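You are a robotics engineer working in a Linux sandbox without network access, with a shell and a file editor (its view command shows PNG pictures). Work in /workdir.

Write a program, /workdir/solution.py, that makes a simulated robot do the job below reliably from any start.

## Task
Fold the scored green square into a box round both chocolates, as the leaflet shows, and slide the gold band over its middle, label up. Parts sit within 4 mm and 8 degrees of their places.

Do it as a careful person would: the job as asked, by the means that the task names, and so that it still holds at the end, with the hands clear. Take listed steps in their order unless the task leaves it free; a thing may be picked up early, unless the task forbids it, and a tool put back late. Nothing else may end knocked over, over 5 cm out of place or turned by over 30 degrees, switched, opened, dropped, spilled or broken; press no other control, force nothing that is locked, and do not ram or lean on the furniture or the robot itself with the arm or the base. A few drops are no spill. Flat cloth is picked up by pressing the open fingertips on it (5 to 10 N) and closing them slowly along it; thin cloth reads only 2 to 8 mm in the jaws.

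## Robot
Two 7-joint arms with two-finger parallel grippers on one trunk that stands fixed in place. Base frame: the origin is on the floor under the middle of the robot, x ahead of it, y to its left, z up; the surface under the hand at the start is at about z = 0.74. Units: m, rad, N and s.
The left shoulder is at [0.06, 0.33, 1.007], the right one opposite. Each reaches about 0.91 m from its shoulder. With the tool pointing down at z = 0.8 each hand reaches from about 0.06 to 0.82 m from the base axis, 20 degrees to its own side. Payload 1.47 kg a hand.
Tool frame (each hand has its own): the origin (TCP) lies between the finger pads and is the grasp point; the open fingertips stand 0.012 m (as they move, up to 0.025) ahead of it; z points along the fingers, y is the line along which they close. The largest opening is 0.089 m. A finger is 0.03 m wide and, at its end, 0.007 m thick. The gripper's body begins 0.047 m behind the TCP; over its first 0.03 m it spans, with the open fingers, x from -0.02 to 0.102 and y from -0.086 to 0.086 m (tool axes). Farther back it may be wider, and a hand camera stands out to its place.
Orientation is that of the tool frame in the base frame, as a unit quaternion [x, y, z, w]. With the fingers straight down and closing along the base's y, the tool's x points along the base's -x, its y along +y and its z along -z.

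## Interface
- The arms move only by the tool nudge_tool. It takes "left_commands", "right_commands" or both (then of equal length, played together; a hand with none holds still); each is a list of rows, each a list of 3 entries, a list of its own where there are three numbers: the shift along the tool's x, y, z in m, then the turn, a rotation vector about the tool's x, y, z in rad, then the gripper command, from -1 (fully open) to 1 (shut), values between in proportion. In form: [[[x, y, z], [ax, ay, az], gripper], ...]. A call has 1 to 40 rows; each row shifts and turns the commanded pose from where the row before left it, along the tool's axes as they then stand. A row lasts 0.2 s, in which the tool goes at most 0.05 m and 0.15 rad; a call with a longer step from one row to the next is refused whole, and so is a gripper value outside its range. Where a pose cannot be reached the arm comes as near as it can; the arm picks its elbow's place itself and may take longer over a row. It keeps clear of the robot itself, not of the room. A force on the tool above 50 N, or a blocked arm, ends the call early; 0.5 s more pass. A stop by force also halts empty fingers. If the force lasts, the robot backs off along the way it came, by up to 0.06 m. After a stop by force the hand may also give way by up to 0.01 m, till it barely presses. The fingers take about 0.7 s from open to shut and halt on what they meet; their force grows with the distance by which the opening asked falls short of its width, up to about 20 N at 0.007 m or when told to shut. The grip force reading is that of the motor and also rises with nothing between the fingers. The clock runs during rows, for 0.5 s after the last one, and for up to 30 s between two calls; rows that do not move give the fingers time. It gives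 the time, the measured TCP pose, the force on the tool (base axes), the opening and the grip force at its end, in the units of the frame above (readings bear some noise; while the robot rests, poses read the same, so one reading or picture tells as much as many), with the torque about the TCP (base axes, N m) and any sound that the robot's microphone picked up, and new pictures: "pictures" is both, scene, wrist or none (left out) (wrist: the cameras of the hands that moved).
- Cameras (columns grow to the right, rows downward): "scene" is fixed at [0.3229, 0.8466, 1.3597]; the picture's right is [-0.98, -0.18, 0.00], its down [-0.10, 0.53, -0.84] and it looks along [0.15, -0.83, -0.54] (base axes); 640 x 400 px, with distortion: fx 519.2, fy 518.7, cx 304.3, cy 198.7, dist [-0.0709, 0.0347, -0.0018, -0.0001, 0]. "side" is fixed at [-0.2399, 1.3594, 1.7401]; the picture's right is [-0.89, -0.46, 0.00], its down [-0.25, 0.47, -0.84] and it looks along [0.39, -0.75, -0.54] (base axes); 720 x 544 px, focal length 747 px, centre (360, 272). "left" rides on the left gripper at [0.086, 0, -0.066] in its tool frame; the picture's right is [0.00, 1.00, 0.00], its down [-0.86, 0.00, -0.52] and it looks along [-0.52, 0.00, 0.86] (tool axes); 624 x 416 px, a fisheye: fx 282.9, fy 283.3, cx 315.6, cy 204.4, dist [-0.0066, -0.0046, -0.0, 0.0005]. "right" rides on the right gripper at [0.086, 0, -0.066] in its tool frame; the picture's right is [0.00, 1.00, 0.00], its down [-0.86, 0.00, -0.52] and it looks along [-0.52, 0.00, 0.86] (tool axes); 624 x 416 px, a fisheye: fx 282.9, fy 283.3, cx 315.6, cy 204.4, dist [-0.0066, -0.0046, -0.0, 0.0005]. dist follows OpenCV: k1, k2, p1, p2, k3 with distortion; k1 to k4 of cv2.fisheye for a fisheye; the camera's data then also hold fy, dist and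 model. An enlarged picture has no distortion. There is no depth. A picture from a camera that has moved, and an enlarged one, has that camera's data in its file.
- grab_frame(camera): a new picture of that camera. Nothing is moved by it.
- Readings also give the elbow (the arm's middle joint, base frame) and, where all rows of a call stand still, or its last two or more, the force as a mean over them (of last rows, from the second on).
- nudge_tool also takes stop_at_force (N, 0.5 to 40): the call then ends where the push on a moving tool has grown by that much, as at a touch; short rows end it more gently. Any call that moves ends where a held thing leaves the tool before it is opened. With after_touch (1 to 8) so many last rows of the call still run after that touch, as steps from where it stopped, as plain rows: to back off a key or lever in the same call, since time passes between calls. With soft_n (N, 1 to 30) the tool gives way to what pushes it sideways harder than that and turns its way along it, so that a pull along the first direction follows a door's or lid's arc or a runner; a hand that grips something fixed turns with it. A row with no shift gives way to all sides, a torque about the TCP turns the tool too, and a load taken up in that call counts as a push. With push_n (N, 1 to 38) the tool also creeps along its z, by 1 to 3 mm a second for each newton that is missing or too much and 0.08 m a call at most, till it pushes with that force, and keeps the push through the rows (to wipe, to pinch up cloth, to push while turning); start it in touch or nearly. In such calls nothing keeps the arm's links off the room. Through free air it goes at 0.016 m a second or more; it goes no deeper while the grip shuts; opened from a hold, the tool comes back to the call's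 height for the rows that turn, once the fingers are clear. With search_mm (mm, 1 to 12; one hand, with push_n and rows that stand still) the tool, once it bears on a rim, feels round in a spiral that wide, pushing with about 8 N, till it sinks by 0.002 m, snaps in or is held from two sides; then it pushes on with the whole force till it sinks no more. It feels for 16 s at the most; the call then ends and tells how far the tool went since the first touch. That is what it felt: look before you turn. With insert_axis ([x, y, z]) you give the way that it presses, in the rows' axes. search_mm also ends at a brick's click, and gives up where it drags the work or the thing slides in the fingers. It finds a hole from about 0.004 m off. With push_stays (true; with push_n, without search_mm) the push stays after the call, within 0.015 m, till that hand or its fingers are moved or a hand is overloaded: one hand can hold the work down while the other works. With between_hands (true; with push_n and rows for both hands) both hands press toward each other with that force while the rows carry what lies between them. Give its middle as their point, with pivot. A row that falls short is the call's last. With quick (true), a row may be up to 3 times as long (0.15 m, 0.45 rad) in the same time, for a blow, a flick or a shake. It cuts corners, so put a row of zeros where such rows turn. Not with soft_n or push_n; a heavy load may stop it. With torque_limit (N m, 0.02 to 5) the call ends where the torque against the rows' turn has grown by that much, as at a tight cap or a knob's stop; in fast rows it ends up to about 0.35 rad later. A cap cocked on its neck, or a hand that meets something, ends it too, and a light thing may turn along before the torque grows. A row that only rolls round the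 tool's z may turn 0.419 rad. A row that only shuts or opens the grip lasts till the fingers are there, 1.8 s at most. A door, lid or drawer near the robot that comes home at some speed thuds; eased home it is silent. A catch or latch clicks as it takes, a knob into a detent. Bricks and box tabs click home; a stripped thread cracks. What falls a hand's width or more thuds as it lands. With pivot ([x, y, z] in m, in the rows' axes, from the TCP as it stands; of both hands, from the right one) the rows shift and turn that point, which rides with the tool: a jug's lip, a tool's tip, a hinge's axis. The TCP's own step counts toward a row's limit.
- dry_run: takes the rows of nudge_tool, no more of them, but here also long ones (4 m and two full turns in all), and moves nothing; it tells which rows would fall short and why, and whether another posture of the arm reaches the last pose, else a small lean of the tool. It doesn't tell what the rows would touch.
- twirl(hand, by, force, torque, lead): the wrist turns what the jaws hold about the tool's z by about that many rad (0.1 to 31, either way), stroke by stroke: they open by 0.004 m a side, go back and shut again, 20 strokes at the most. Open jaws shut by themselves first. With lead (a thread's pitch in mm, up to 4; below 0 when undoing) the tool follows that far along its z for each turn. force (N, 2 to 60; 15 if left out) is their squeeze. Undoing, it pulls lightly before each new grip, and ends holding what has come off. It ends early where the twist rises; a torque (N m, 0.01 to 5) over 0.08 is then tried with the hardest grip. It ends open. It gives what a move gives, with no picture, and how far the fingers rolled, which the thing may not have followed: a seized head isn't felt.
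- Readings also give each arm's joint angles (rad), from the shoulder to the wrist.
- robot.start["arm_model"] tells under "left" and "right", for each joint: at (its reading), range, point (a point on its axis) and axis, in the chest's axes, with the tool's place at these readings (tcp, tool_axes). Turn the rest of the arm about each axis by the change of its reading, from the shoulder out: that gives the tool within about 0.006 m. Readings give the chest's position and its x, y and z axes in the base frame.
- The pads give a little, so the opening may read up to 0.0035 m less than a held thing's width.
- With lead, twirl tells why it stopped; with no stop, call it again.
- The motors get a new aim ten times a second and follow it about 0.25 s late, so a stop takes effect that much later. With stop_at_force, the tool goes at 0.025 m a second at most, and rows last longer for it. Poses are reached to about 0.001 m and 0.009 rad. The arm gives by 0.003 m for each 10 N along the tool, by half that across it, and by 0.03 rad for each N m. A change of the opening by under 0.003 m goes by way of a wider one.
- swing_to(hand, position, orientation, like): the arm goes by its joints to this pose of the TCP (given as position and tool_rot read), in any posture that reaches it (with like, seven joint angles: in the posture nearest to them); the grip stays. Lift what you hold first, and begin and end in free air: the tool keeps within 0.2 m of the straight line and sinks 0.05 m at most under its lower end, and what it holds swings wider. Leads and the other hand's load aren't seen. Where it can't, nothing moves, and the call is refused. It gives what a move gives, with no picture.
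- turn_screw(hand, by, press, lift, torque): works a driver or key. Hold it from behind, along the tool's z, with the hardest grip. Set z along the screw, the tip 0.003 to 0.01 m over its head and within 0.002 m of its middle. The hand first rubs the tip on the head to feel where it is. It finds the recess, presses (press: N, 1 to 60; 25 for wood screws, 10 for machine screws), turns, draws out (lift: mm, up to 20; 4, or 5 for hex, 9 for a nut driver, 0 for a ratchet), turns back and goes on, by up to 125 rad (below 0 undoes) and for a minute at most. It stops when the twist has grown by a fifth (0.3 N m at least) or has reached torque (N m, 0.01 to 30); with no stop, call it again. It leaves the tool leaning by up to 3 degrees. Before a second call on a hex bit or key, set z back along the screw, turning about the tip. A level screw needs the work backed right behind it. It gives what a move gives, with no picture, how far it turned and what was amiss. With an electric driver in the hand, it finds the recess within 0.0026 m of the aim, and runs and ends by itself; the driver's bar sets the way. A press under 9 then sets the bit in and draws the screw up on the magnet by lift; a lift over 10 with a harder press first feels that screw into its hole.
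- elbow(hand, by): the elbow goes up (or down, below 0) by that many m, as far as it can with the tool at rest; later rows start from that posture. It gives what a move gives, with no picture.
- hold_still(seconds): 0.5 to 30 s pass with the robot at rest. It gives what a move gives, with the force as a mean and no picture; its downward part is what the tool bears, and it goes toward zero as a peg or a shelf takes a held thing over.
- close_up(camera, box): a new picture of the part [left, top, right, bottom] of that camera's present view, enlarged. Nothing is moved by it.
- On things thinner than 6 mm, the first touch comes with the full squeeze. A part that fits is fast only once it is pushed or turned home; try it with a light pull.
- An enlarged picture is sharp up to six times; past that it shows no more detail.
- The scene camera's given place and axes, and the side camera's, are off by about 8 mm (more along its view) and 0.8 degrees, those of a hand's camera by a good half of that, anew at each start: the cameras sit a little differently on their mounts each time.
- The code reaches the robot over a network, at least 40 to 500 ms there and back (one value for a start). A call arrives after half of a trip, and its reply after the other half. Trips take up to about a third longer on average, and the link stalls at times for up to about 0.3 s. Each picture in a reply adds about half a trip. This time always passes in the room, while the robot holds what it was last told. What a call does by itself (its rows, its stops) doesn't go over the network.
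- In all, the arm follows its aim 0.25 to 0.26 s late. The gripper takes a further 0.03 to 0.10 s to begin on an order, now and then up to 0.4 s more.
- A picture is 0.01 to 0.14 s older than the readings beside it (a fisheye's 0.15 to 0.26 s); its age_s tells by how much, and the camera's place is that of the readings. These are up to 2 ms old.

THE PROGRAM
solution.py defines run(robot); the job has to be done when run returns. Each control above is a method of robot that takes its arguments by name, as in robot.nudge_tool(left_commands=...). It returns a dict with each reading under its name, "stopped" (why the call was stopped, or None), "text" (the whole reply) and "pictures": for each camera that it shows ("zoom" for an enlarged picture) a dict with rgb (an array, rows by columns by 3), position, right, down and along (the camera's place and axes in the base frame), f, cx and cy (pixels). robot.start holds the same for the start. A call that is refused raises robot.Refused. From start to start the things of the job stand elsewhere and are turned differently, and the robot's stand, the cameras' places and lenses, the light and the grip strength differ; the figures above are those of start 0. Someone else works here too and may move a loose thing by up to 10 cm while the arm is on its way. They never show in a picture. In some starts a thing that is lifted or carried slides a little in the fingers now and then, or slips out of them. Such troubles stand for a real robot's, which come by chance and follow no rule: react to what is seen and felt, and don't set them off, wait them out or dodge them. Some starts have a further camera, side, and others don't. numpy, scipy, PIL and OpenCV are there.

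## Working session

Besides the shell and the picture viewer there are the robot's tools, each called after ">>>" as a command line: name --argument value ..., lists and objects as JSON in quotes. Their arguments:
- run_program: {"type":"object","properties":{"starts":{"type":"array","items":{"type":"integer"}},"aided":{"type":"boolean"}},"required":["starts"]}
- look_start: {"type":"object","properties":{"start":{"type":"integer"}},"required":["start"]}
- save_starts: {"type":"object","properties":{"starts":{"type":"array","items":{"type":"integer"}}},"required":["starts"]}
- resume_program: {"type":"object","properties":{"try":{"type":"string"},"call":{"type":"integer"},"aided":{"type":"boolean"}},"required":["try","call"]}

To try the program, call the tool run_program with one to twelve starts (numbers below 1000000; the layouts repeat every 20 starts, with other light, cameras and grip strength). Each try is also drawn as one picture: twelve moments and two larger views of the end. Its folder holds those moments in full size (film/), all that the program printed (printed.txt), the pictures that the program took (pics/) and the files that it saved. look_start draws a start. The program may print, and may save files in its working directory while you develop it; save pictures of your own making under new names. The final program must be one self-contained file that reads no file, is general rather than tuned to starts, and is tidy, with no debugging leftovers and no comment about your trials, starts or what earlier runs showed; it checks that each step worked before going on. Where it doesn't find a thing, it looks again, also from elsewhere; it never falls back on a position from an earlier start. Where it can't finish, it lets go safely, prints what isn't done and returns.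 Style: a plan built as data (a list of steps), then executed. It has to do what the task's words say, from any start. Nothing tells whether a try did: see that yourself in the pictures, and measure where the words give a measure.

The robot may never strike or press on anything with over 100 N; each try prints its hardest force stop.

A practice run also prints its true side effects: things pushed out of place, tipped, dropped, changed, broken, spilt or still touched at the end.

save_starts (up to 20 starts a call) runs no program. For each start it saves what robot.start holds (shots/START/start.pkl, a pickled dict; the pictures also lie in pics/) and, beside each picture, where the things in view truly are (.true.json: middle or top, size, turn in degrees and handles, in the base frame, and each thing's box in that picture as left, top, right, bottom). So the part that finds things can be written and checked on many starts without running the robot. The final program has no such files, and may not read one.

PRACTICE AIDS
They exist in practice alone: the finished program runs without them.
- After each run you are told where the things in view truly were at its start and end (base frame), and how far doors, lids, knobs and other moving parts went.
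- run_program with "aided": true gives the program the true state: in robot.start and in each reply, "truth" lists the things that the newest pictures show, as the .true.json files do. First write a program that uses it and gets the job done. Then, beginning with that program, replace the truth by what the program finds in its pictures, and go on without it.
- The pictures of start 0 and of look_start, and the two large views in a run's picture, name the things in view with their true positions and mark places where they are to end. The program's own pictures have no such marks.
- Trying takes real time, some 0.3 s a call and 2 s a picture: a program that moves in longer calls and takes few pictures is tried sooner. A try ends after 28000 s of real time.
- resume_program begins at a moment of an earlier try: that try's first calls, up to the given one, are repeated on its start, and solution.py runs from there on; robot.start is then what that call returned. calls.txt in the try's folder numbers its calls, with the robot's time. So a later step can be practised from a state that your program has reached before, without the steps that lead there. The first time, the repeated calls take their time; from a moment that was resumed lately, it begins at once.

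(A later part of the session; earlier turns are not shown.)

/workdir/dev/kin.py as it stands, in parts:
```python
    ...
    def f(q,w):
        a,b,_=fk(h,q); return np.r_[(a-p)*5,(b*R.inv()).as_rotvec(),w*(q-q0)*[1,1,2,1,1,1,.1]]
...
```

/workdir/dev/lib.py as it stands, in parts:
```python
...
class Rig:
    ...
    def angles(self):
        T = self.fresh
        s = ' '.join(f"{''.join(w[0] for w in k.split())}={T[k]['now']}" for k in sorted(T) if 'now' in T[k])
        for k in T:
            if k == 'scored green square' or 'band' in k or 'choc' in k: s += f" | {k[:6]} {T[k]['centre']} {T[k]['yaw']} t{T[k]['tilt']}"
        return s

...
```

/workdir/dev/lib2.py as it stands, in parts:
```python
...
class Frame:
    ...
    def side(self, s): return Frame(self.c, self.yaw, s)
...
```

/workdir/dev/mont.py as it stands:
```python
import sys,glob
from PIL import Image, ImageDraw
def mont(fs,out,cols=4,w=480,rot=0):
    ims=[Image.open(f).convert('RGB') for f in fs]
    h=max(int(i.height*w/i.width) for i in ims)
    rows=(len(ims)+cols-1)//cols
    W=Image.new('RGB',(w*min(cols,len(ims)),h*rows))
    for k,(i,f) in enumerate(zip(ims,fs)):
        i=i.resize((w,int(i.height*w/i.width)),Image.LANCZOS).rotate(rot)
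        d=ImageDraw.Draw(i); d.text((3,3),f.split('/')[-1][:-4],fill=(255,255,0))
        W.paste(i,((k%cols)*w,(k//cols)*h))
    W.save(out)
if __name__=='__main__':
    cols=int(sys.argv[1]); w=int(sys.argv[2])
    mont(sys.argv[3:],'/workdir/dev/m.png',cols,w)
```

View /workdir/dev/m.png

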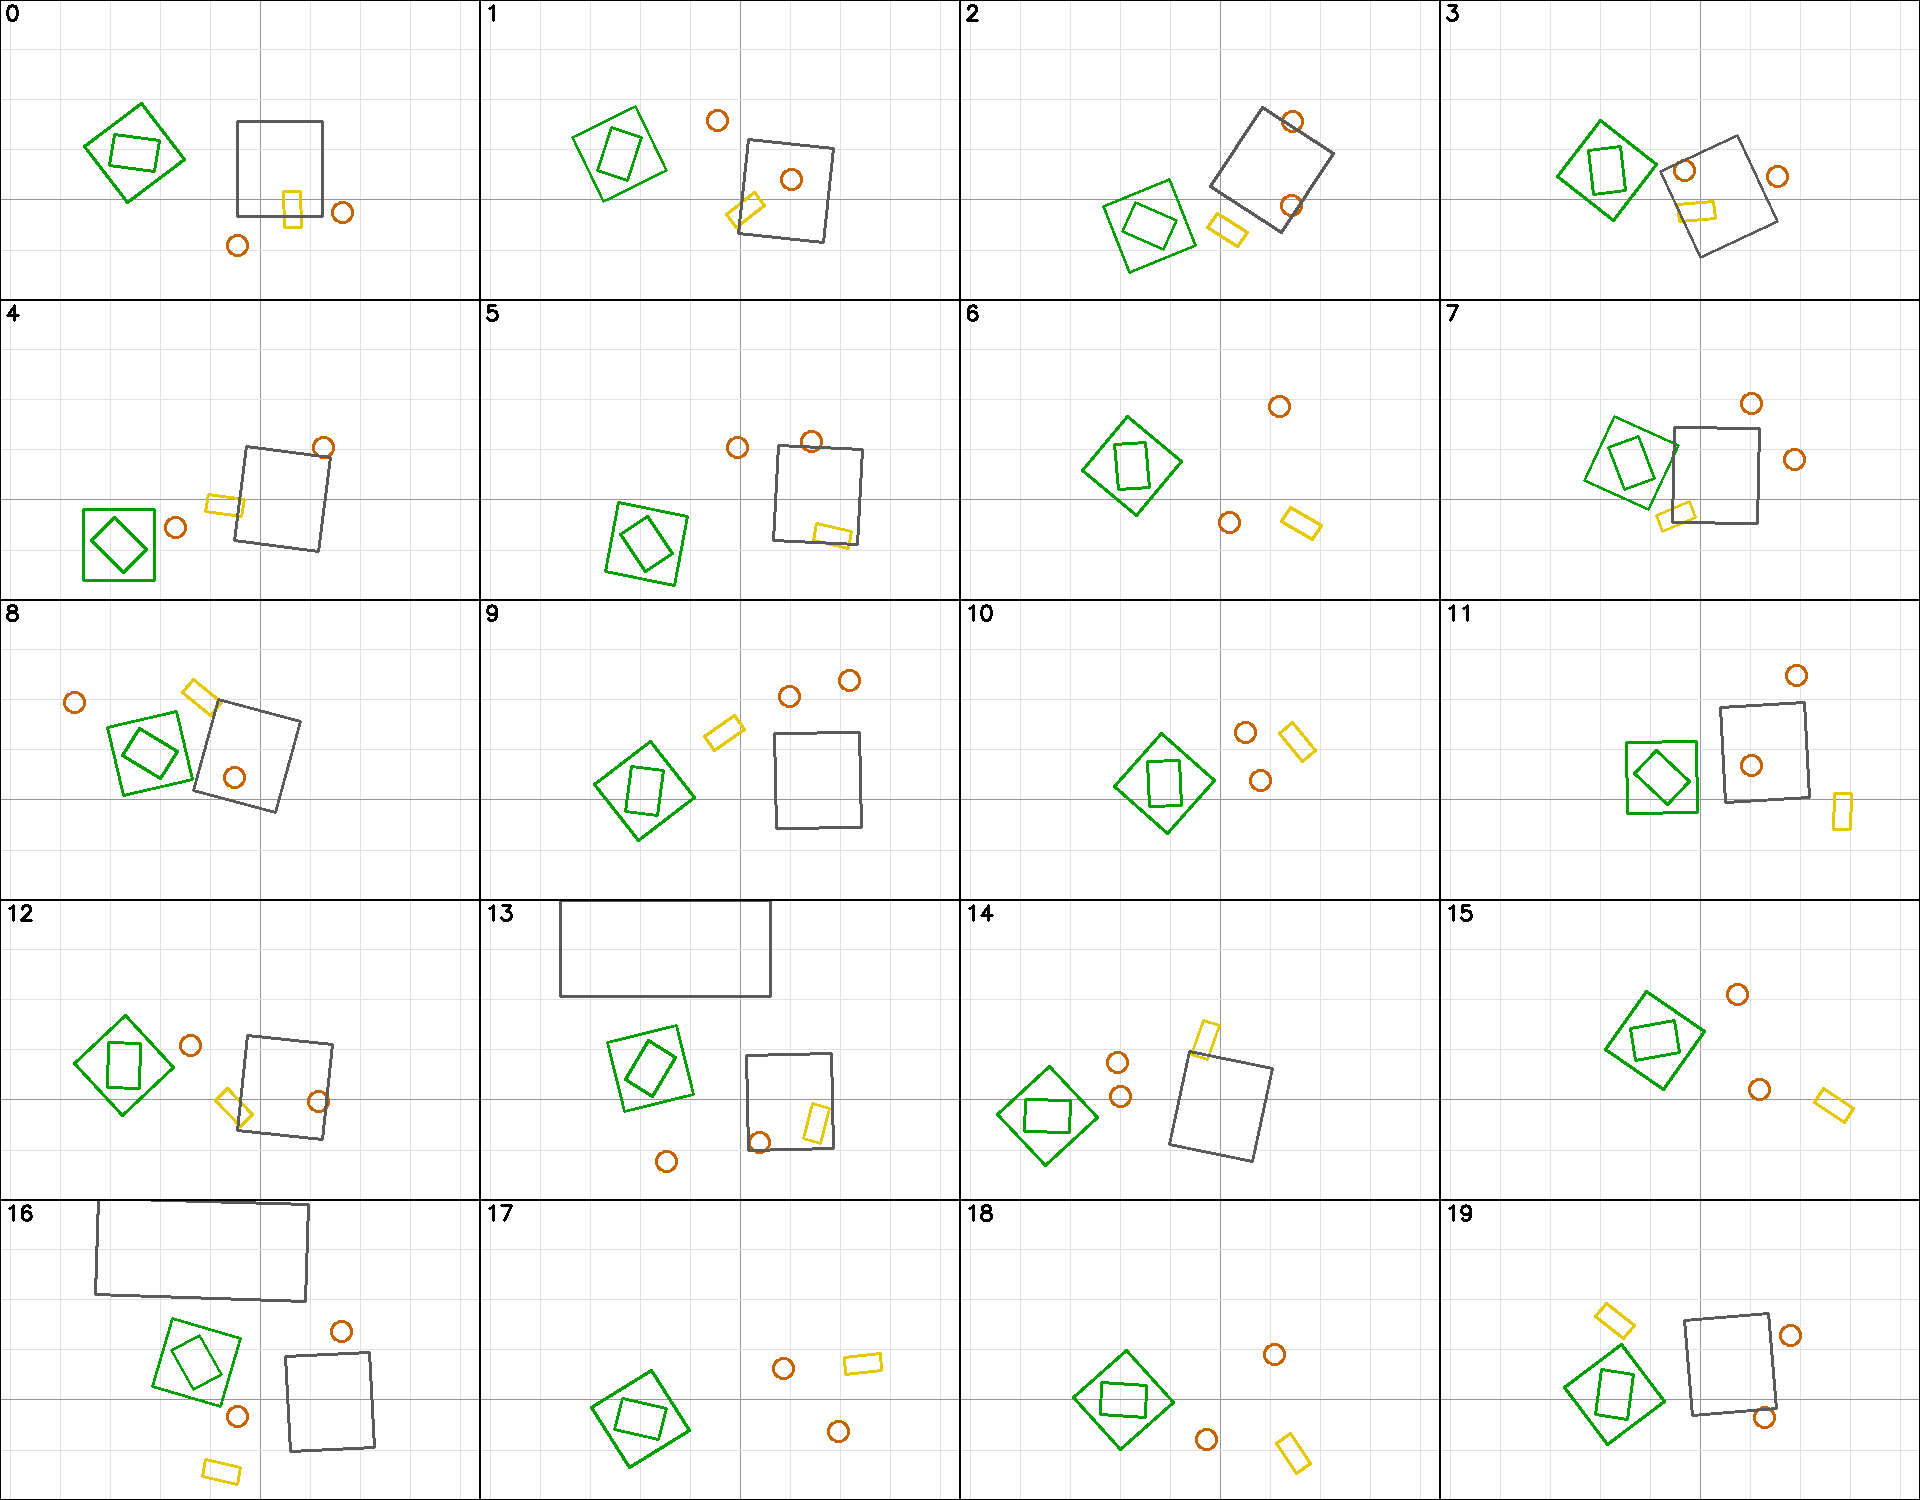

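```bash
cd /workdir; cat dev/fake.py | head -70; cat dev/kin.py | head -60; python3 - <<'EOF'
from PIL import Image
import numpy as np, cv2, glob
fs=sorted(glob.glob('runs/027_start9/pics/*_left.png')+glob.glob('runs/027_start9/pics/*_right.png'))
print([f.split('/')[-1][:-4] for f in fs])
EOF
```

```text
"""Ideal robot: plays the rows and reports gripper-gripper and gripper-table clearance."""
import sys,pickle,numpy as np,importlib.util,inspect
from scipy.spatial.transform import Rotation as Rot
def ext(w): return -29.7+np.sqrt(55**2-(w/2-9)**2)
def boxes(w):
    e=ext(w); k=50+36*w/89
    B={'f+':(-16,16,w/2,w/2+7,e-40,e),'f-':(-16,16,-w/2-7,-w/2,e-40,e),'r+':(-8,8,w/2,w/2+13,e-45,e-8),'r-':(-8,8,-w/2-13,-w/2,e-45,e-8),
       'knuck':(-16,16,-k,k,-65,e-45),'body':(-22,22,-53,53,-80,-47),'body2':(-38,38,-53,53,-155,-80),'cam':(75,111,-22,22,-101,-64),'stalk':(38,80,-8,8,-128,-90),
       'block':(-58,-33,-30,30,-122,-78),'wrist':(-48,48,-48,48,-290,-155)}
    return {n:np.array(b,float).reshape(3,2) for n,b in B.items()}
def pts(b):
    g=[np.linspace(lo,hi,max(2,int((hi-lo)/9)+1)) for lo,hi in b]
    P=np.stack(np.meshgrid(*g,indexing='ij'),-1).reshape(-1,3)
    return P[((P==b[:,0])|(P==b[:,1])).sum(1)>=2]
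def gap(a,b):
    best=(1e9,)
    for (p,R,w),(p2,R2,w2),sw in ((a,b,0),(b,a,1)):
        B2=boxes(w2)
        for n,bx in boxes(w).items():
            Q=R2.inv().apply(R.apply(pts(bx))+(p-p2)*1000)
            for m,c in B2.items():
                d=np.maximum(c[:,0]-Q,Q-c[:,1]); s=(np.linalg.norm(np.maximum(d,0),axis=1)+np.minimum(d.max(1),0)).min()
                if s<best[0]: best=(s,)+((m,n) if sw else (n,m))
    return best
def low(a):
    p,R,w=a
    return min(((R.apply(pts(b))[:,2].min()+p[2]*1000-740),n) for n,b in boxes(w).items() if n[0] not in 'fr')
class Fake:
    class Refused(Exception): pass
    def __init__(s,truth):
        s.start=pickle.load(open('shots/9/start.pkl','rb')); s.truth=truth; s.start['truth']=truth
        s.h={h:[np.array(s.start[h+'_position']),Rot.from_quat(s.start[h+'_tool_rot']),89.] for h in('left','right')}
    def reply(s):
        r=dict(s.start); r['stopped']=None
        for h,(p,R,w) in s.h.items(): r[h+'_position']=p.tolist(); r[h+'_tool_rot']=R.as_quat().tolist(); r[h+'_width']=w/1000
        return r
    def nudge_tool(s,left_commands=None,right_commands=None,**kw):
        worst=(1e9,); lo=(1e9,)
        for i in range(len(left_commands or right_commands)):
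            for h,c in(('left',left_commands),('right',right_commands)):
                if not c: continue
                d,a,g=c[i]; p,R,w=s.h[h]; p2=p+R.apply(d); w=44.5*(1-g); R2=R*Rot.from_rotvec(a)
                if kw.get('stop_at_force'):
                    z=min(R2.apply(pts(boxes(w)[n]))[:,2].min() for n in('f+','f-'))/1000+p2[2]
                    if z<.7405: p2=p2+[0,0,.7405-z]; s.h[h]=[p2,R2,w]; r=s.reply(); r['stopped']='as was asked'; return r
                s.h[h]=[p2,R2,w]; lo=min(lo,low(s.h[h])+(h,))
            if np.linalg.norm(s.h['left'][0]-s.h['right'][0])<.3: worst=min(worst,gap(s.h['left'],s.h['right'])+(i,))
        if worst[0]<12 or lo[0]<12:
            f=[f'{x.function}:{x.lineno}' for x in inspect.stack()[1:6] if x.function not in('go','mv','<module>')]
            print('   CLOSE',f,'gap %.0f'%worst[0],worst[1:],'low %.0f'%lo[0],lo[1:])
        return s.reply()
    def swing_to(s,hand,position,orientation,like=None): s.h[hand][:2]=np.array(position),Rot.from_quat(orientation); return s.reply()
    def grab_frame(s,camera): return s.reply()
    def hold_still(s,seconds): return s.reply()
if __name__=='__main__':
    sp=importlib.util.spec_from_file_location('sol','solution.py'); m=importlib.util.module_from_spec(sp); sp.loader.exec_module(m)
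    T=[dict(name='scored green square',centre=[*m.SPOT[:2],.741],yaw=m.SPOT_YAW,tilt=0),dict(name='gold paper band',centre=[.5,0,.758],yaw=70,tilt=0,foot_top_z=[.74,.776])]+[dict(name='round chocolate',centre=[.4,y,.749],yaw=0,tilt=0) for y in(-.1,0)]
    m.Job.see=lambda *a,**k:None; m.need=lambda *a,**k:0; m.push=lambda *a,**k:0; m.Job.press=lambda *a,**k:0; m.squeeze=lambda g,h,w,f:g.jaws(h,w+.004)
    m.run(Fake(T))
import sys,pickle,numpy as np
sys.path.insert(0,'dev')
from lib import *
from scipy.optimize import least_squares
st=pickle.load(open('shots/0/start.pkl','rb'))
AM=st['arm_model']; CH=np.array(st['chest position'])
def fk(h,q):
    m=AM[h]; J=[dict(at=a,point=p,axis=x) for a,p,x in zip(m['at'],m['point'],m['axis'])]
    R=Rot.identity(); t=np.zeros(3); pts=[]
    for j,a in zip(J,q):
        pts.append(R.apply(j['point'])+t+CH)
        r=Rot.from_rotvec(np.array(j['axis'])/np.linalg.norm(j['axis'])*(a-j['at'])); c=np.array(j['point'])
        t=R.apply(c-r.apply(c))+t; R=R*r
    return R.apply(m['tcp'])+t+CH, R*Rot.from_matrix(np.array(m['tool_axes']).T), np.array(pts)
def ik(h,p,R,q0,w=0.01):
    lo,hi=np.array(AM[h]['range']).T
    def f(q,w):
        a,b,_=fk(h,q); return np.r_[(a-p)*5,(b*R.inv()).as_rotvec(),w*(q-q0)*[1,1,2,1,1,1,.1]]
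    q=least_squares(f,np.clip(q0,lo+.01,hi-.01),bounds=(lo,hi),args=(w,)).x
    return q,np.abs(f(q,0)).max()
['000_left', '000_right', '002_left', '003_right', '006_left', '019_left', '028_left', '043_left', '044_left', '045_right', '072_left', '073_right', '099_left', '100_right', '107_left', '108_right', '127_left', '128_right', '151_left', '153_right', '170_left', '171_right', '204_right', '205_left', '206_right', '217_left', '222_left', '226_left', '228_left', '237_left', '245_right', '246_left', '247_right', '250_left', '251_right', '259_left', '262_left', '263_right', '266_right', '277_right', '281_right', '284_right', '300_right', '302_right', '304_right', '306_right', '309_right', '310_left', '311_right', '318_right', '331_right', '335_left', '336_right', '340_right', '344_right', '350_right', '351_left', '352_right', '359_right', '361_right', '363_right', '365_right', '369_left', '370_right', '374_left', '375_right', '387_left', '388_right', '390_left', '391_right', '394_left', '395_right', '398_left', '399_right']
```

```bash
cd /workdir; python3 dev/mont.py 4 400 $(for s in 006_left 043_left 073_right 099_left 128_right 151_left 171_right 206_right 247_right 259_left 263_right 311_right 335_left 344_right 350_right 398_left; do echo runs/027_start9/pics/$s.png; done)
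```

```text
(no output)
```

View /workdir/dev/m.png

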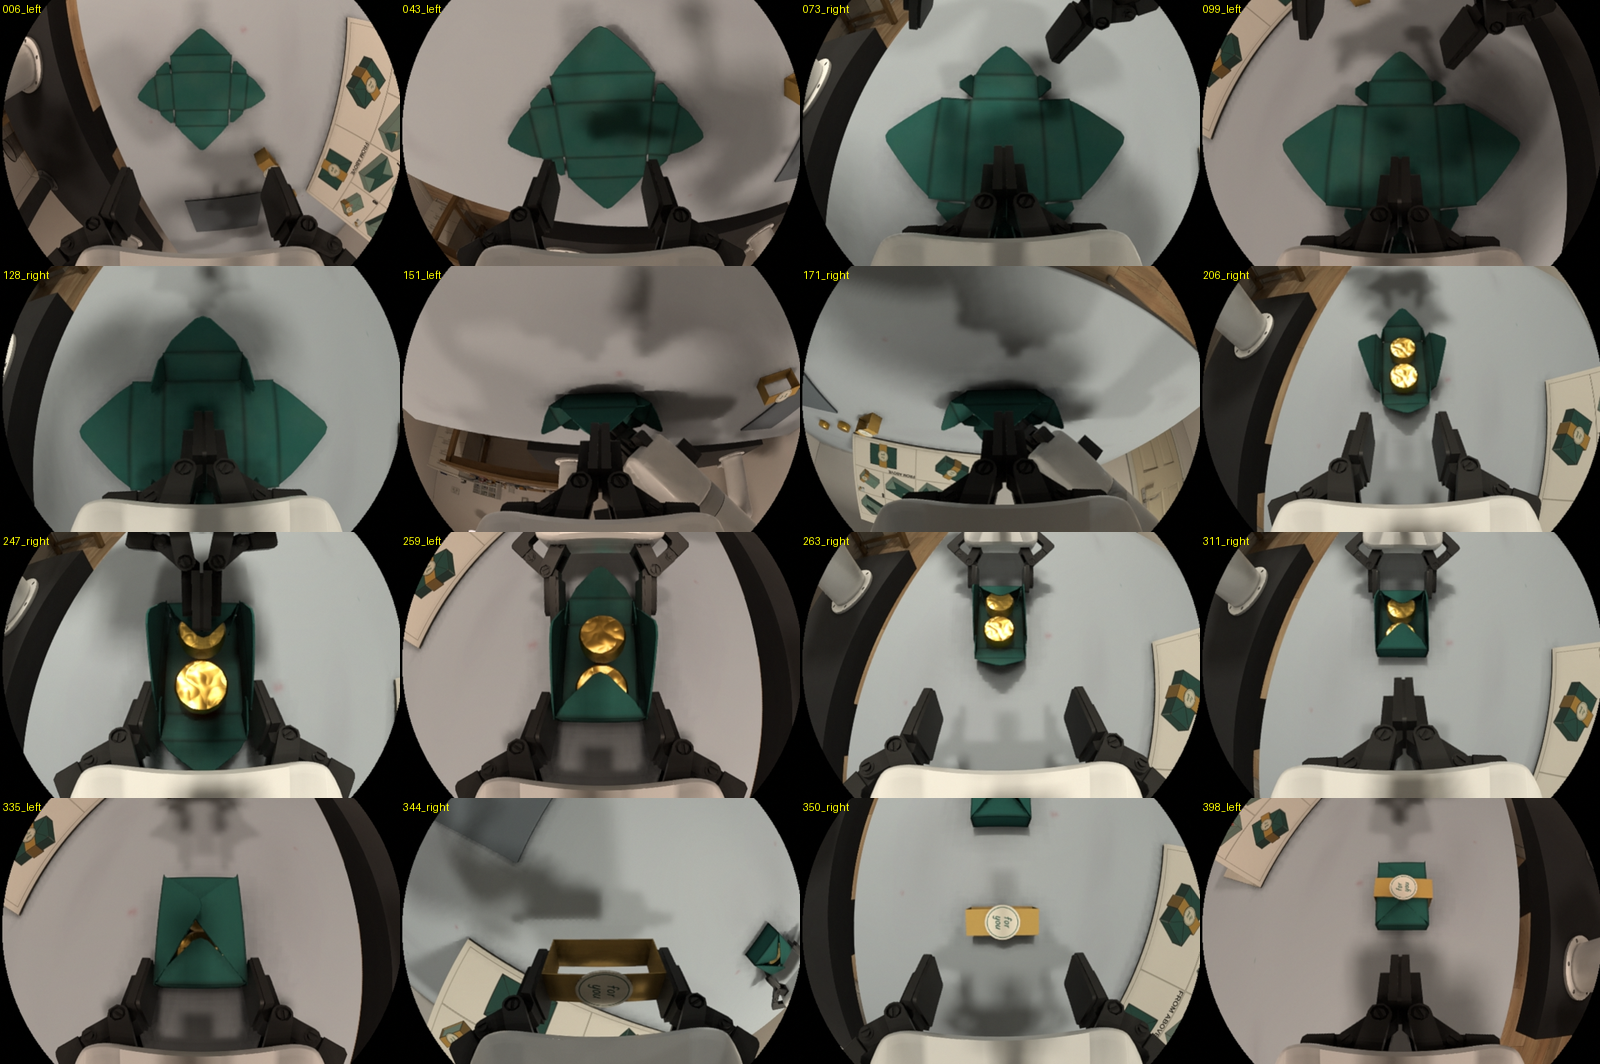

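```bash
mkdir -p /workdir/src; cd /workdir; cat > src/a_head.py <<'EOF'
"""Fold the scored green square into a box round two chocolates and slide the gold band over it.

Lengths are in mm and angles in degrees throughout; they are converted where the robot is called.
Everything is found with the two hand cameras, by fitting the outlines of known shapes to the pictures.
"""
import cv2
import numpy as np
from scipy.spatial.transform import Rotation as Rot

TABLE = 740.0
UP = np.array([0.0, 0.0, 1.0])
HAND = {1: 'left', -1: 'right'}
SIDES = (1, -1)


class Stuck(Exception):
    """A step cannot be finished."""


def vec(*values):
    return np.array(values, float)


def cos(angle):
    return np.cos(np.radians(angle))


def sin(angle):
    return np.sin(np.radians(angle))


def heading(angle):
    return vec(cos(angle), sin(angle), 0)


def turn(axis, angle):
    return Rot.from_rotvec(np.asarray(axis, float) * np.radians(angle))


def nearest_half_turn(angle, near):
    """The angle, give or take half turns, that lies nearest to another."""
    return (angle - near + 90) % 180 - 90 + near


class Frame:
    """Level axes on the table; side -1 turns them by half a turn."""

    def __init__(self, x, y, yaw, side=1):
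        self.origin = vec(x, y, TABLE)
        self.x = heading(yaw) * side
        self.y = np.cross(UP, self.x)
        self.axes = np.array([self.x, self.y, UP])

    def __call__(self, x, y, z):
        return self.origin + vec(x, y, z) @ self.axes

    def local(self, point):
        return (point - self.origin) @ self.axes.T

EOF
cat > src/b_vision.py <<'EOF'

# ---------------------------------------------------------------- shapes
# The card's state is its place, its yaw, its height and twelve hinge angles. "End" panels are the
# short ones, on its +x or -x side; "side" panels are the long ones, on its +y or -y side.

HINGES = ([('tab', s, k) for s in SIDES for k in SIDES]
          + [(name, s) for name in ('end wall', 'end point', 'side wall', 'side point') for s in SIDES])
INDEX = {hinge: 4 + i for i, hinge in enumerate(HINGES)}
FLAT = [{'tab': 22, 'end wall': 9, 'side wall': 9}.get(hinge[0], 16) for hinge in HINGES]


def mirrored(half):
    return np.array(half + [(along, -across) for along, across in half[::-1]], float)


BASE = mirrored([(-45, 32), (45, 32)])
TAB = np.array([(0, 1.5), (21, 2.5), (21.8, 7.8), (6.8, 22.8), (0, 24)])
PANELS = {'end': (45, mirrored([(0, 30.5), (26, 30.5)]), mirrored([(0, 29), (10.5, 23.2), (28.6, 5), (30.6, 0)])),
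          'side': (32, mirrored([(0, 45), (27.5, 45)]), mirrored([(0, 43.2), (10.6, 34.5), (40, 5), (42, 0)]))}
CIRCLE = np.array([heading(angle) for angle in range(0, 360, 15)])
CHOCOLATE_RADIUS, CHOCOLATE_HEIGHT = 20, 18
BAND_SIZE, LABEL_RADIUS = vec(26, 72, 34.5), 17


def card_shape(state):
    """The card's panels, each as (corners, value in the mask)."""
    frame = Frame(*state[:3])
    floor = frame(0, 0, 0.8 + state[3])
    panels = [floor + BASE @ frame.axes[:2]]
    for kind, (reach, wall, point) in PANELS.items():
        for s in SIDES:
            out, across = (frame.x * s, frame.y) if kind == 'end' else (frame.y * s, frame.x)
            fold = state[INDEX[kind + ' wall', s]]
            both = fold + state[INDEX[kind + ' point', s]]
            foot, rise = floor + out * reach, out * cos(fold) + UP * sin(fold)
            panels.append(foot + wall @ [rise, across])
            panels.append(foot + rise * wall[1, 0] + point @ [out * cos(both) + UP * sin(both), across])
            for k in SIDES if kind == 'end' else ():
                tab = state[INDEX['tab', s, k]]
                flap = across * k * cos(tab) + (UP * cos(fold) - out * sin(fold)) * sin(tab)
                panels.append(foot + across * k * 30.4 + TAB @ [flap, rise])
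    return [(panel, 255) for panel in panels]


def chocolate_shape(state):
    """A chocolate with its middle at the state's x, y, z."""
    rim = state[:3] + CIRCLE * CHOCOLATE_RADIUS
    return [(np.vstack([rim - UP * CHOCOLATE_HEIGHT / 2, rim + UP * CHOCOLATE_HEIGHT / 2]), 255)]


def band_turn(state):
    return Rot.from_euler('ZYX', state[3:6], degrees=True)


def band_shape(state):
    """The band at x, y, z, yaw, pitch, roll; its hole runs along its x, and its label is not gold."""
    ring = [(1, 1), (-1, 1), (-1, -1), (1, -1)]
    faces = [np.array([(-1, *a), (1, *a), (1, *b), (-1, *b)]) * BAND_SIZE / 2 for a, b in zip(ring, ring[1:] + ring[:1])]
    label = CIRCLE * LABEL_RADIUS + UP * BAND_SIZE[2] / 2
    axes = band_turn(state).as_matrix().T
    return [(state[:3] + face @ axes, 255) for face in faces] + [(state[:3] + label @ axes, 0)]


# ---------------------------------------------------------------- pictures

HAND_BODY = vec(-45, -60, -350), vec(45, 60, -42)


def cover(excess, total, pure):
    """How much of each pixel has a colour, from that colour's excess over grey."""
    core = (excess > pure * total + 0.015).astype(np.uint8)
    core = cv2.morphologyEx(core, cv2.MORPH_OPEN, np.ones((2, 2), np.uint8), anchor=(0, 0)) if False else core
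    full = cv2.dilate(excess * core, np.ones((5, 5), np.uint8))
    return np.maximum(core, np.clip(excess / np.maximum(full, 1e-3), 0, 1) * (full > 0)).astype(np.float32)


class Photo:
    """A hand camera's picture, sorted by colour. The mount's error is an argument wherever it matters."""

    def __init__(self, side, picture, other_hand):
        self.side, self.other_hand = side, other_hand
        self.position = np.array(picture['position']) * 1000
        self.axes = np.array([picture['right'], picture['down'], picture['along']])
        self.focal, self.middle = vec(picture['f'], picture['fy']), vec(picture['cx'], picture['cy'])
        self.dist = picture['dist']
        rgb = cv2.GaussianBlur(np.asarray(picture['rgb'], np.float32), (0, 0), 0.6)
        pixels = rgb[:300:3, 100:-100:3].reshape(-1, 3)
        greyish = pixels[(np.ptp(pixels, axis=1) < 0.25 * pixels.max(1)) & (pixels.min(1) > 45)]
        grey = np.median(greyish, axis=0) if len(greyish) > 50 else vec(150, 150, 150)
        red, green, blue = np.moveaxis(rgb / grey.astype(np.float32), 2, 0)
        self.masks = {'green': cover(green - red, green + red, 0.22), 'gold': cover(red - blue, red + blue, 0.24)}
        dark = ((red + green + blue) < 1.05) & (np.maximum(*self.masks.values()) < 0.5)
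        self.hidden = cv2.dilate(dark.astype(np.float32), np.ones((3, 3), np.uint8))
        self.hidden[int(0.86 * len(rgb)):] = 1

    def pose(self, mount):
        """The camera's place and its axes, as rows."""
        return self.position + mount[:3] @ self.axes, turn(mount[3:], 1).as_matrix().T @ self.axes

    def pixels(self, rays):
        """Where rays, in the camera's axes, meet the fisheye picture."""
        radius = np.maximum(np.hypot(rays[..., 0], rays[..., 1]), 1e-9)
        angle = np.arctan2(radius, rays[..., 2])
        angle = angle * np.polyval([*self.dist[::-1], 1], angle ** 2)
        return (rays[..., :2] * (angle / radius)[..., None] * self.focal + self.middle).astype(np.float32)

    def sample(self, image, pixels, outside=0.0):
        return cv2.remap(image, pixels, None, cv2.INTER_LINEAR, borderValue=outside)

    def blocked(self, rays, pixels):
        """Where a hand, or the picture's edge, keeps the camera from seeing."""
        place, tool = self.other_hand
        start = tool.inv().apply(self.position - place)
        along = rays[::4, ::4] @ self.axes @ tool.as_matrix() + 1e-9
        low, high = (HAND_BODY[0] - start) / along, (HAND_BODY[1] - start) / along
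        hit = np.minimum(low, high).max(-1).clip(0) < np.maximum(low, high).min(-1)
        hit = cv2.resize(hit.astype(np.float32), rays.shape[1::-1])
        return np.maximum(self.sample(self.hidden, pixels, 1.0), hit)


class View:
    """The part of a photo that shows a given ball, as a pinhole picture of one colour."""

    def __init__(self, photo, mount, colour, middle, radius, grain=0.5):
        self.photo, self.mount = photo, mount
        place, axes = photo.pose(mount)
        along = axes @ (middle - place)
        distance = np.linalg.norm(along)
        right = np.cross([0, 1, 0], along)
        self.aim = np.array([right, np.cross(along, right), along])
        self.aim /= np.linalg.norm(self.aim, axis=1)[:, None]
        self.focal, self.size = distance / grain, int(radius / grain / 8) * 16
        steps = (np.arange(self.size) - self.size / 2) / self.focal
        rays = np.dstack([*np.meshgrid(steps, steps), np.ones((self.size,) * 2)]) @ self.aim
        pixels = photo.pixels(rays)
        self.seen = photo.sample(photo.masks[colour], pixels)
        other = photo.sample(photo.masks['gold' if colour == 'green' else 'green'], pixels)
        unknown = np.maximum(photo.blocked(rays, pixels), cv2.dilate(other, np.ones((5, 5), np.uint8)))
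        self.known = 1 - unknown

    def draw(self, shape, mount=None):
        place, axes = self.photo.pose(self.mount if mount is None else mount)
        axes = (self.aim @ axes).T
        image = np.zeros((self.size, self.size), np.uint8)
        for corners, value in shape:
            rays = (corners - place) @ axes
            flat = rays[:, :2] / np.maximum(rays[:, 2:], 5) * self.focal + self.size / 2
            cv2.fillConvexPoly(image, cv2.convexHull(np.rint(flat * 16).astype(np.int32)), value, shift=4)
        return image.astype(np.float32) / 255

    def mismatch(self, shape, coarse, mount=None):
        difference = (self.draw(shape, mount) - self.seen) * self.known
        small = cv2.resize(difference, None, fx=1 / coarse, fy=1 / coarse, interpolation=cv2.INTER_AREA)
        return cv2.GaussianBlur(small, (0, 0), 1.0).ravel() * np.sqrt(0.1 * coarse ** 3)

    def overlap(self, shape):
        """The share of the drawn and the seen outline that is common to both, and the share that is in sight."""
        drawn = self.draw(shape)
        near = cv2.dilate(drawn, np.ones((25, 25), np.uint8)) * self.known
        common = (np.minimum(drawn, self.seen) * near).sum() / max((np.maximum(drawn, self.seen) * near).sum(), 1)
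        return common, (drawn * self.known).sum() / max(drawn.sum(), 1)


def fit(mismatch, guess, spread, nudge, levels=(8, 4, 2), start=None):
    """Least squares from coarse to fine; values stay about their spread from the guess, and fixed at spread 0."""
    free = np.flatnonzero(spread)
    state = np.array(guess if start is None else start, float)

    def residual(values, coarse):
        return np.concatenate([mismatch(values, coarse), (values - guess)[free] / spread[free]])

    for coarse in levels:
        now = residual(state, coarse)
        for _ in range(6):
            steps = np.eye(len(state))[free] * nudge * coarse / 2
            slopes = np.array([residual(state + step, coarse) - residual(state - step, coarse) for step in steps]) / 2
            move = np.linalg.solve(slopes @ slopes.T, -slopes @ now)
            for share in (1.5, 1, 0.4):
                then = residual(state + share * move @ steps, coarse)
                if then @ then < now @ now:
                    state, now = state + share * move @ steps, then
                    break
            else:
                break
            if np.abs(move).max() < 0.3:
                break
    return state, now @ now

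EOF
cat > dev/vt.py <<'EOF'
import sys,json,time,glob,numpy as np,cv2
from PIL import Image
exec(open('/workdir/src/a_head.py').read()+open('/workdir/src/b_vision.py').read())
np.set_printoptions(precision=1,suppress=True,linewidth=170)
FAR=(vec(0,0,5000),Rot.identity())
def load(f,other=FAR):
    d=json.load(open(f+'.json')); d['rgb']=np.array(Image.open(f+'.png').convert('RGB'))
    p=Photo(1 if f.endswith('left') else -1,d,other); p.rgb=d['rgb']; return p
def show(v,shape,mount=None):
    d=v.draw(shape,mount); im=np.dstack([(1-v.known)*.5,v.seen*.7,np.zeros_like(d)]); e=cv2.morphologyEx(d,cv2.MORPH_GRADIENT,np.ones((2,2)))>0; im[e]=1,0.3,1
    return cv2.resize((im*255).astype(np.uint8),(400,400),interpolation=cv2.INTER_AREA)
def sheet(ims,cols=4):
    ims=ims+[np.zeros_like(ims[0])]*(-len(ims)%cols); cv2.imwrite('/workdir/dev/m.png',np.vstack([np.hstack(ims[i:i+cols]) for i in range(0,len(ims),cols)]))
EOF
cat > dev/t1.py <<'EOF'
exec(open('/workdir/dev/vt.py').read())
ims=[]
for s in '006_left 073_right 128_right 151_left 206_right 247_right 259_left 311_right 335_left 344_right 350_right 398_left'.split():
    p=load('runs/027_start9/pics/'+s)
    im=np.dstack([p.hidden*.6,p.masks['green']*.8+p.masks['gold']*.8,p.masks['gold']]); ims.append(cv2.resize((im.clip(0,1)*255).astype(np.uint8),(468,312),interpolation=cv2.INTER_AREA))
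sheet(ims)
EOF
python3 dev/t1.py
```

```text
(no output)
```

View /workdir/dev/m.png

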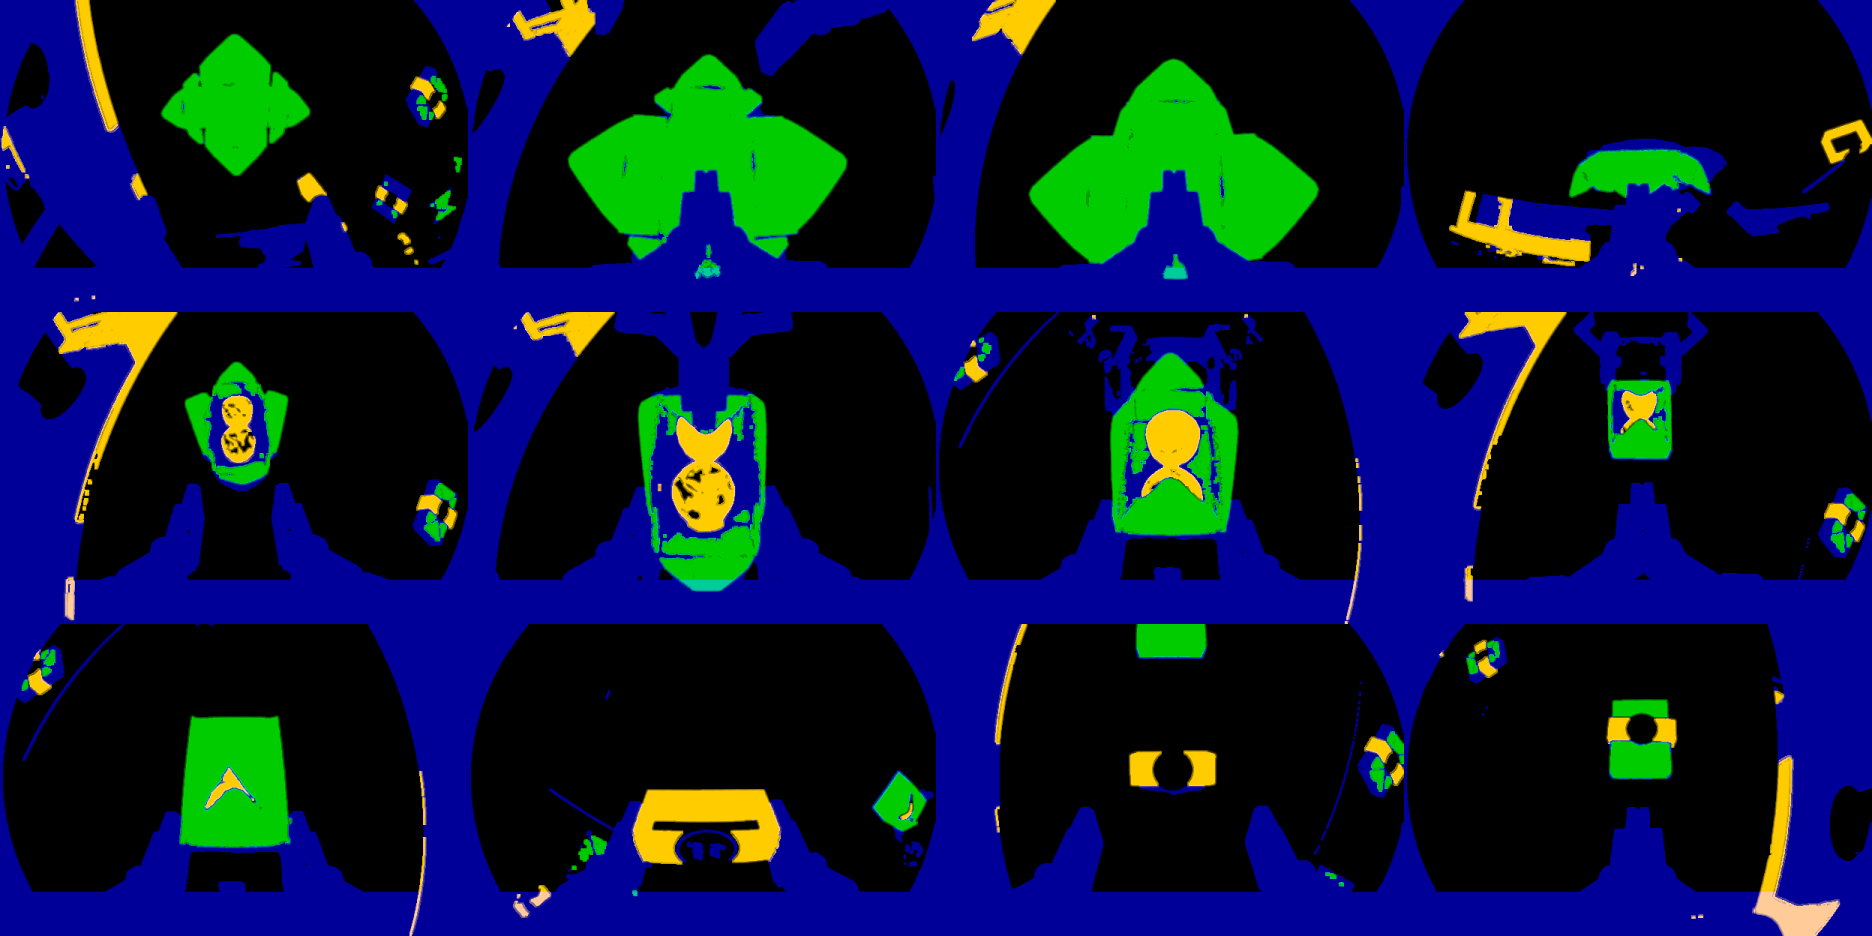

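```bash
cd /workdir; python3 - <<'EOF'
s=open('src/b_vision.py').read()
s=s.replace("""    core = cv2.morphologyEx(core, cv2.MORPH_OPEN, np.ones((2, 2), np.uint8), anchor=(0, 0)) if False else core
""","")
s=s.replace("""        self.masks = {'green': cover(green - red, green + red, 0.22), 'gold': cover(red - blue, red + blue, 0.24)}
""","""        gold = cover(red - blue, red + blue, 0.24)
        glints = cv2.morphologyEx(gold, cv2.MORPH_CLOSE, np.ones((9, 9), np.uint8)) * (rgb[..., 0] > 225)
        self.masks = {'green': cover(green - red, green + red, 0.22), 'gold': np.maximum(gold, glints)}
""")
s=s.replace("""HAND_BODY = vec(-45, -60, -350), vec(45, 60, -42)
""",'''def finger_reach(width):
    """How far the fingertips stand ahead of the TCP at this opening."""
    return -29.7 + np.sqrt(55 ** 2 - (width / 2 - 9) ** 2)


def hand_boxes(width):
    """Boxes round a hand, in its own axes: body, camera, knuckles and fingers."""
    tip, half = finger_reach(width), width / 2
    return np.array([[(-45, -58, -350), (45, 58, -44)], [(40, -26, -130), (115, 26, -60)],
                     [(-18, -half - 45, -65), (18, half + 45, tip - 45)],
                     [(-17, half - 1, tip - 45), (17, half + 13, tip + 1)],
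                     [(-17, -half - 13, tip - 45), (17, 1 - half, tip + 1)]])
''')
s=s.replace("""        place, tool = self.other_hand
        start = tool.inv().apply(self.position - place)
        along = rays[::4, ::4] @ self.axes @ tool.as_matrix() + 1e-9
        low, high = (HAND_BODY[0] - start) / along, (HAND_BODY[1] - start) / along
        hit = np.minimum(low, high).max(-1).clip(0) < np.maximum(low, high).min(-1)
        hit = cv2.resize(hit.astype(np.float32), rays.shape[1::-1])
        return np.maximum(self.sample(self.hidden, pixels, 1.0), hit)
""","""        place, axes = self.pose(mount)
        other_place, other_tool, other_width = self.other_hand
        start = other_tool.inv().apply(place - other_place)
        along = rays[2::4, 2::4] @ axes @ other_tool.as_matrix() + 1e-9
        hit = np.zeros(along.shape[:2], np.float32)
        for box in hand_boxes(other_width):
            low, high = (box[0] - start) / along, (box[1] - start) / along
            hit[np.minimum(low, high).max(-1).clip(0) < np.maximum(low, high).min(-1)] = 1
        return np.maximum(self.sample(self.hidden, pixels, 1.0), cv2.resize(hit, rays.shape[1::-1]))
""").replace("def blocked(self, rays, pixels):","def blocked(self, rays, pixels, mount):").replace("photo.blocked(rays, pixels)","photo.blocked(rays, pixels, mount)")
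open('src/b_vision.py','w').write(s)
s=open('dev/vt.py').read().replace("Rot.identity())","Rot.identity(),0)"); open('dev/vt.py','w').write(s)
EOF
grep -v '^ ' runs/027_start9/printed.txt | grep '|' | cut -c1-100 | head -12
cat > dev/t2.py <<'EOF'
exec(open('/workdir/dev/vt.py').read())
ims=[]; M=np.zeros(6)
def st(tabs,ew,ep,sw,sp): return np.array([422,292,102,0]+tabs+ew+ep+sw+sp,float)
for s,g in [('043_left',st([22]*4,[9,9],[16,16],[9,9],[16,16])),('073_right',st([75,75,22,22],[9,9],[16,16],[9,9],[16,16])),('099_left',st([75]*4,[9,9],[16,16],[9,9],[16,16])),
  ('128_right',st([75]*4,[50,50],[16,16],[9,9],[16,16])),('206_right',st([75]*4,[50,50],[16,16],[75,75],[5,5])),('247_right',st([90]*4,[95,50],[95,16],[91,91],[5,5])),('311_right',st([90]*4,[95,95],[65,65],[91,91],[5,5])),('398_left',st([90]*4,[92,92],[85,85],[91,91],[85,85]))]:
    t=time.time(); p=load('runs/027_start9/pics/'+s); v=View(p,M,'green',vec(422,292,755),125); t1=time.time()
    x,c=fit(lambda x,k:v.mismatch(card_shape(x),k),g,np.array([20,20,10,0]+[10]*12),np.array([.5,.5,.5,.5]+[2]*12)[0]*0+np.array([.5,.5,.5,.5]+[2]*12)) if 0 else fit(lambda x,k:v.mismatch(card_shape(x),k),g,np.array([20,20,10,0]+[10]*12),np.array([.5,.5,.5,.5]+[2]*12))
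    print(s,x,'%.0f'%c,np.round(v.overlap(card_shape(x)),2),'%.2f %.2f'%(t1-t,time.time()-t1)); ims.append(show(v,card_shape(x)))
sheet(ims)
EOF
python3 dev/t2.py
```

```text
start           22   ?  22  22 |  9   9 | 16  16 |  9   9 | 16  16 | [0.418,0.191,0.741] 173 t0 F[[1
start           22  22  22  22 |  8  10 | 16  16 |  9   9 | 16  16 | [0.418,0.288,0.741] 99 t0 F[[-1
tabs1           68  71  22  22 |  8  10 | 16  16 |  9   9 | 16  16 | [0.42,0.289,0.741] 98 t0 F[[0,0
tabs2           68  71  70  72 |  8   8 | 16  16 |  9   9 | 16  16 | [0.42,0.289,0.741] 98 t0 F[[-1,
short1          68  71  70  72 |  8  50 | 16  18 |  7   7 | 16  16 | [0.42,0.289,0.741] 98 t0 F[[0,0
short2          68  70  70  72 | 51  50 | 18  18 |  8   7 | 16  16 | [0.421,0.29,0.741] 98 t0 F[[0,0
long1           68  80  70  81 | 39  39 | 18  18 |  8  72 | 16   5 | [0.419,0.292,0.741] 101 t0 F[[0
long2           81  80  82  81 | 39  39 | 18  18 | 74  72 | -1   5 | [0.422,0.291,0.741] 102 t0 F[[0
chocs           81  80  82  81 | 39  39 | 18  18 | 70  72 | -1   5 | [0.422,0.291,0.74] 102 t0 F[[0,
end1           111 110  91  91 | 94  38 | 65  18 | 92  92 |  0   6 | [0.422,0.292,0.74] 102 t0 F[[0,
end2           113 102 113 102 | 94  96 | 65  65 | 92  91 |  1   6 | [0.421,0.291,0.741] 102 t0 F[[-
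pt1            113 112 113 112 | 94  96 | 65  65 | 92  92 | 58  48 | [0.421,0.291,0.74] 102 t0 F[[0,
043_left [411.  288.9  99.5   0.   10.1  14.   12.7  10.8  -2.1  -1.4  24.5  23.2  -0.6  -1.9  25.2  24.1] 39 [1. 1.] 0.29 0.52
073_right [419.1 295.4  99.3   0.   71.7  75.6  34.6   0.7   0.3   6.1  20.2  16.   -0.9  -3.   31.1  28.6] 53 [1.  0.7] 0.43 0.44
099_left [421.2 288.7  98.4   0.   78.4  77.3  76.9  74.9  10.2  -5.5  16.   23.   -9.3  -8.   34.1  37.9] 117 [1.  0.7] 0.07 0.40
128_right [420.2 295.8  98.8   0.   68.   71.5  75.   75.   72.6  50.   -5.8  16.   -3.2  -4.7  27.1  27.1] 32 [1.  0.7] 0.05 0.40
206_right [420.5 292.4 102.7   0.   81.3  78.3  82.7  81.5  52.5  50.6  10.4   3.9  74.5  75.5  -5.3   0.6] 28 [0.9 0.5] 0.07 0.72
247_right [420.6 294.6 102.9   0.   90.   90.   90.7  89.2  96.2  51.   95.   13.5  95.9  94.4  -4.    1.7] 7 [1.  0.4] 0.17 0.32
311_right [418.7 295.6 102.5   0.   90.   90.   90.   90.  101.6  95.   65.   65.   91.7  94.    1.6   1.9] 7 [1.  0.6] 0.07 0.37
398_left [423.8 293.6 104.    0.   90.   90.   90.   90.   92.1 101.1  85.   85.   94.   93.6  87.   89.2] 614 [0.8 0.8] 0.08 0.43
```

View /workdir/dev/m.png

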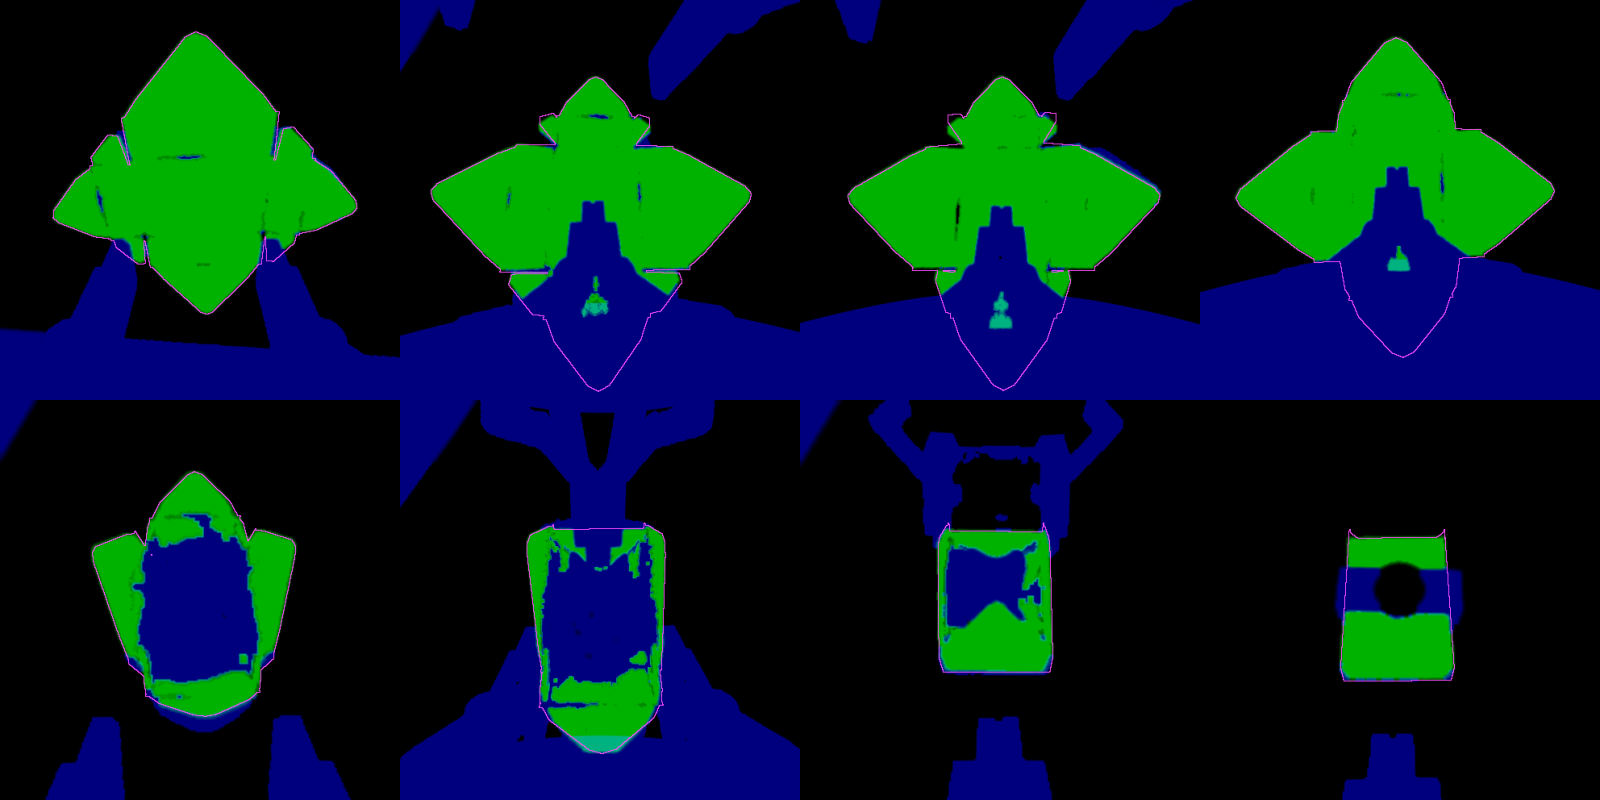

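```bash
cd /workdir; python3 - <<'EOF'
import json,pickle,numpy as np
for t in json.load(open('shots/9/pics/000_right.true.json'))['things']:
    if 'green' not in t['name']: print(t)
print({k:v for k,v in json.load(open('shots/9/pics/000_right.true.json')).items() if k!='things'})
st=pickle.load(open('shots/0/start.pkl','rb')); print(st['arm_model']['left']['range'])
from PIL import Image
a=Image.open('start0/pics/000_left.png'); b=Image.open('start0/pics/000_right.png'); W=Image.new('RGB',(a.width*2,a.height)); W.paste(a,(0,0)); W.paste(b,(a.width,0)); W.resize((int(W.width*1.5),int(W.height*1.5))).save('dev/m.png')
EOF
grep -h "chocolate middle" runs/02[4-7]_start9/*.txt | head -3 | cut -c1-200; ls runs/027_start9
```

```text
{'name': 'gold paper band', 'centre': [0.534, 0.031, 0.758], 'size': [0.034, 0.072, 0.036], 'yaw': 35.0, 'tilt': 0, 'foot_top_z': [0.74, 0.776], 'box': [411, 172, 470, 225]}
{'name': 'round chocolate', 'centre': [0.64, -0.218, 0.749], 'size': [0.04, 0.04, 0.018], 'yaw': -166.0, 'tilt': 0, 'foot_top_z': [0.74, 0.758], 'box': [250, 243, 278, 270]}
{'name': 'round chocolate', 'centre': [0.608, -0.099, 0.749], 'size': [0.04, 0.04, 0.018], 'yaw': -47.0, 'tilt': 0, 'foot_top_z': [0.74, 0.758], 'box': [330, 225, 359, 253]}
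{'name': 'swap trimmings board', 'centre': [0.439, -0.156, 0.743], 'size': [0.17, 0.19, 0.006], 'yaw': -89.0, 'tilt': 0, 'foot_top_z': [0.74, 0.746], 'box': [212, 42, 383, 196]}
{'time_s': 0.0}
[[-3.05433, 3.05433], [-2.02458, 2.05949], [-3.05433, 3.05433], [-0.05236, 3.15905], [-3.05433, 3.05433], [-1.65806, 3.10669], [-3.05433, 3.05433]]
calls.txt
film
film.png
pics
printed.txt
solution.py
```

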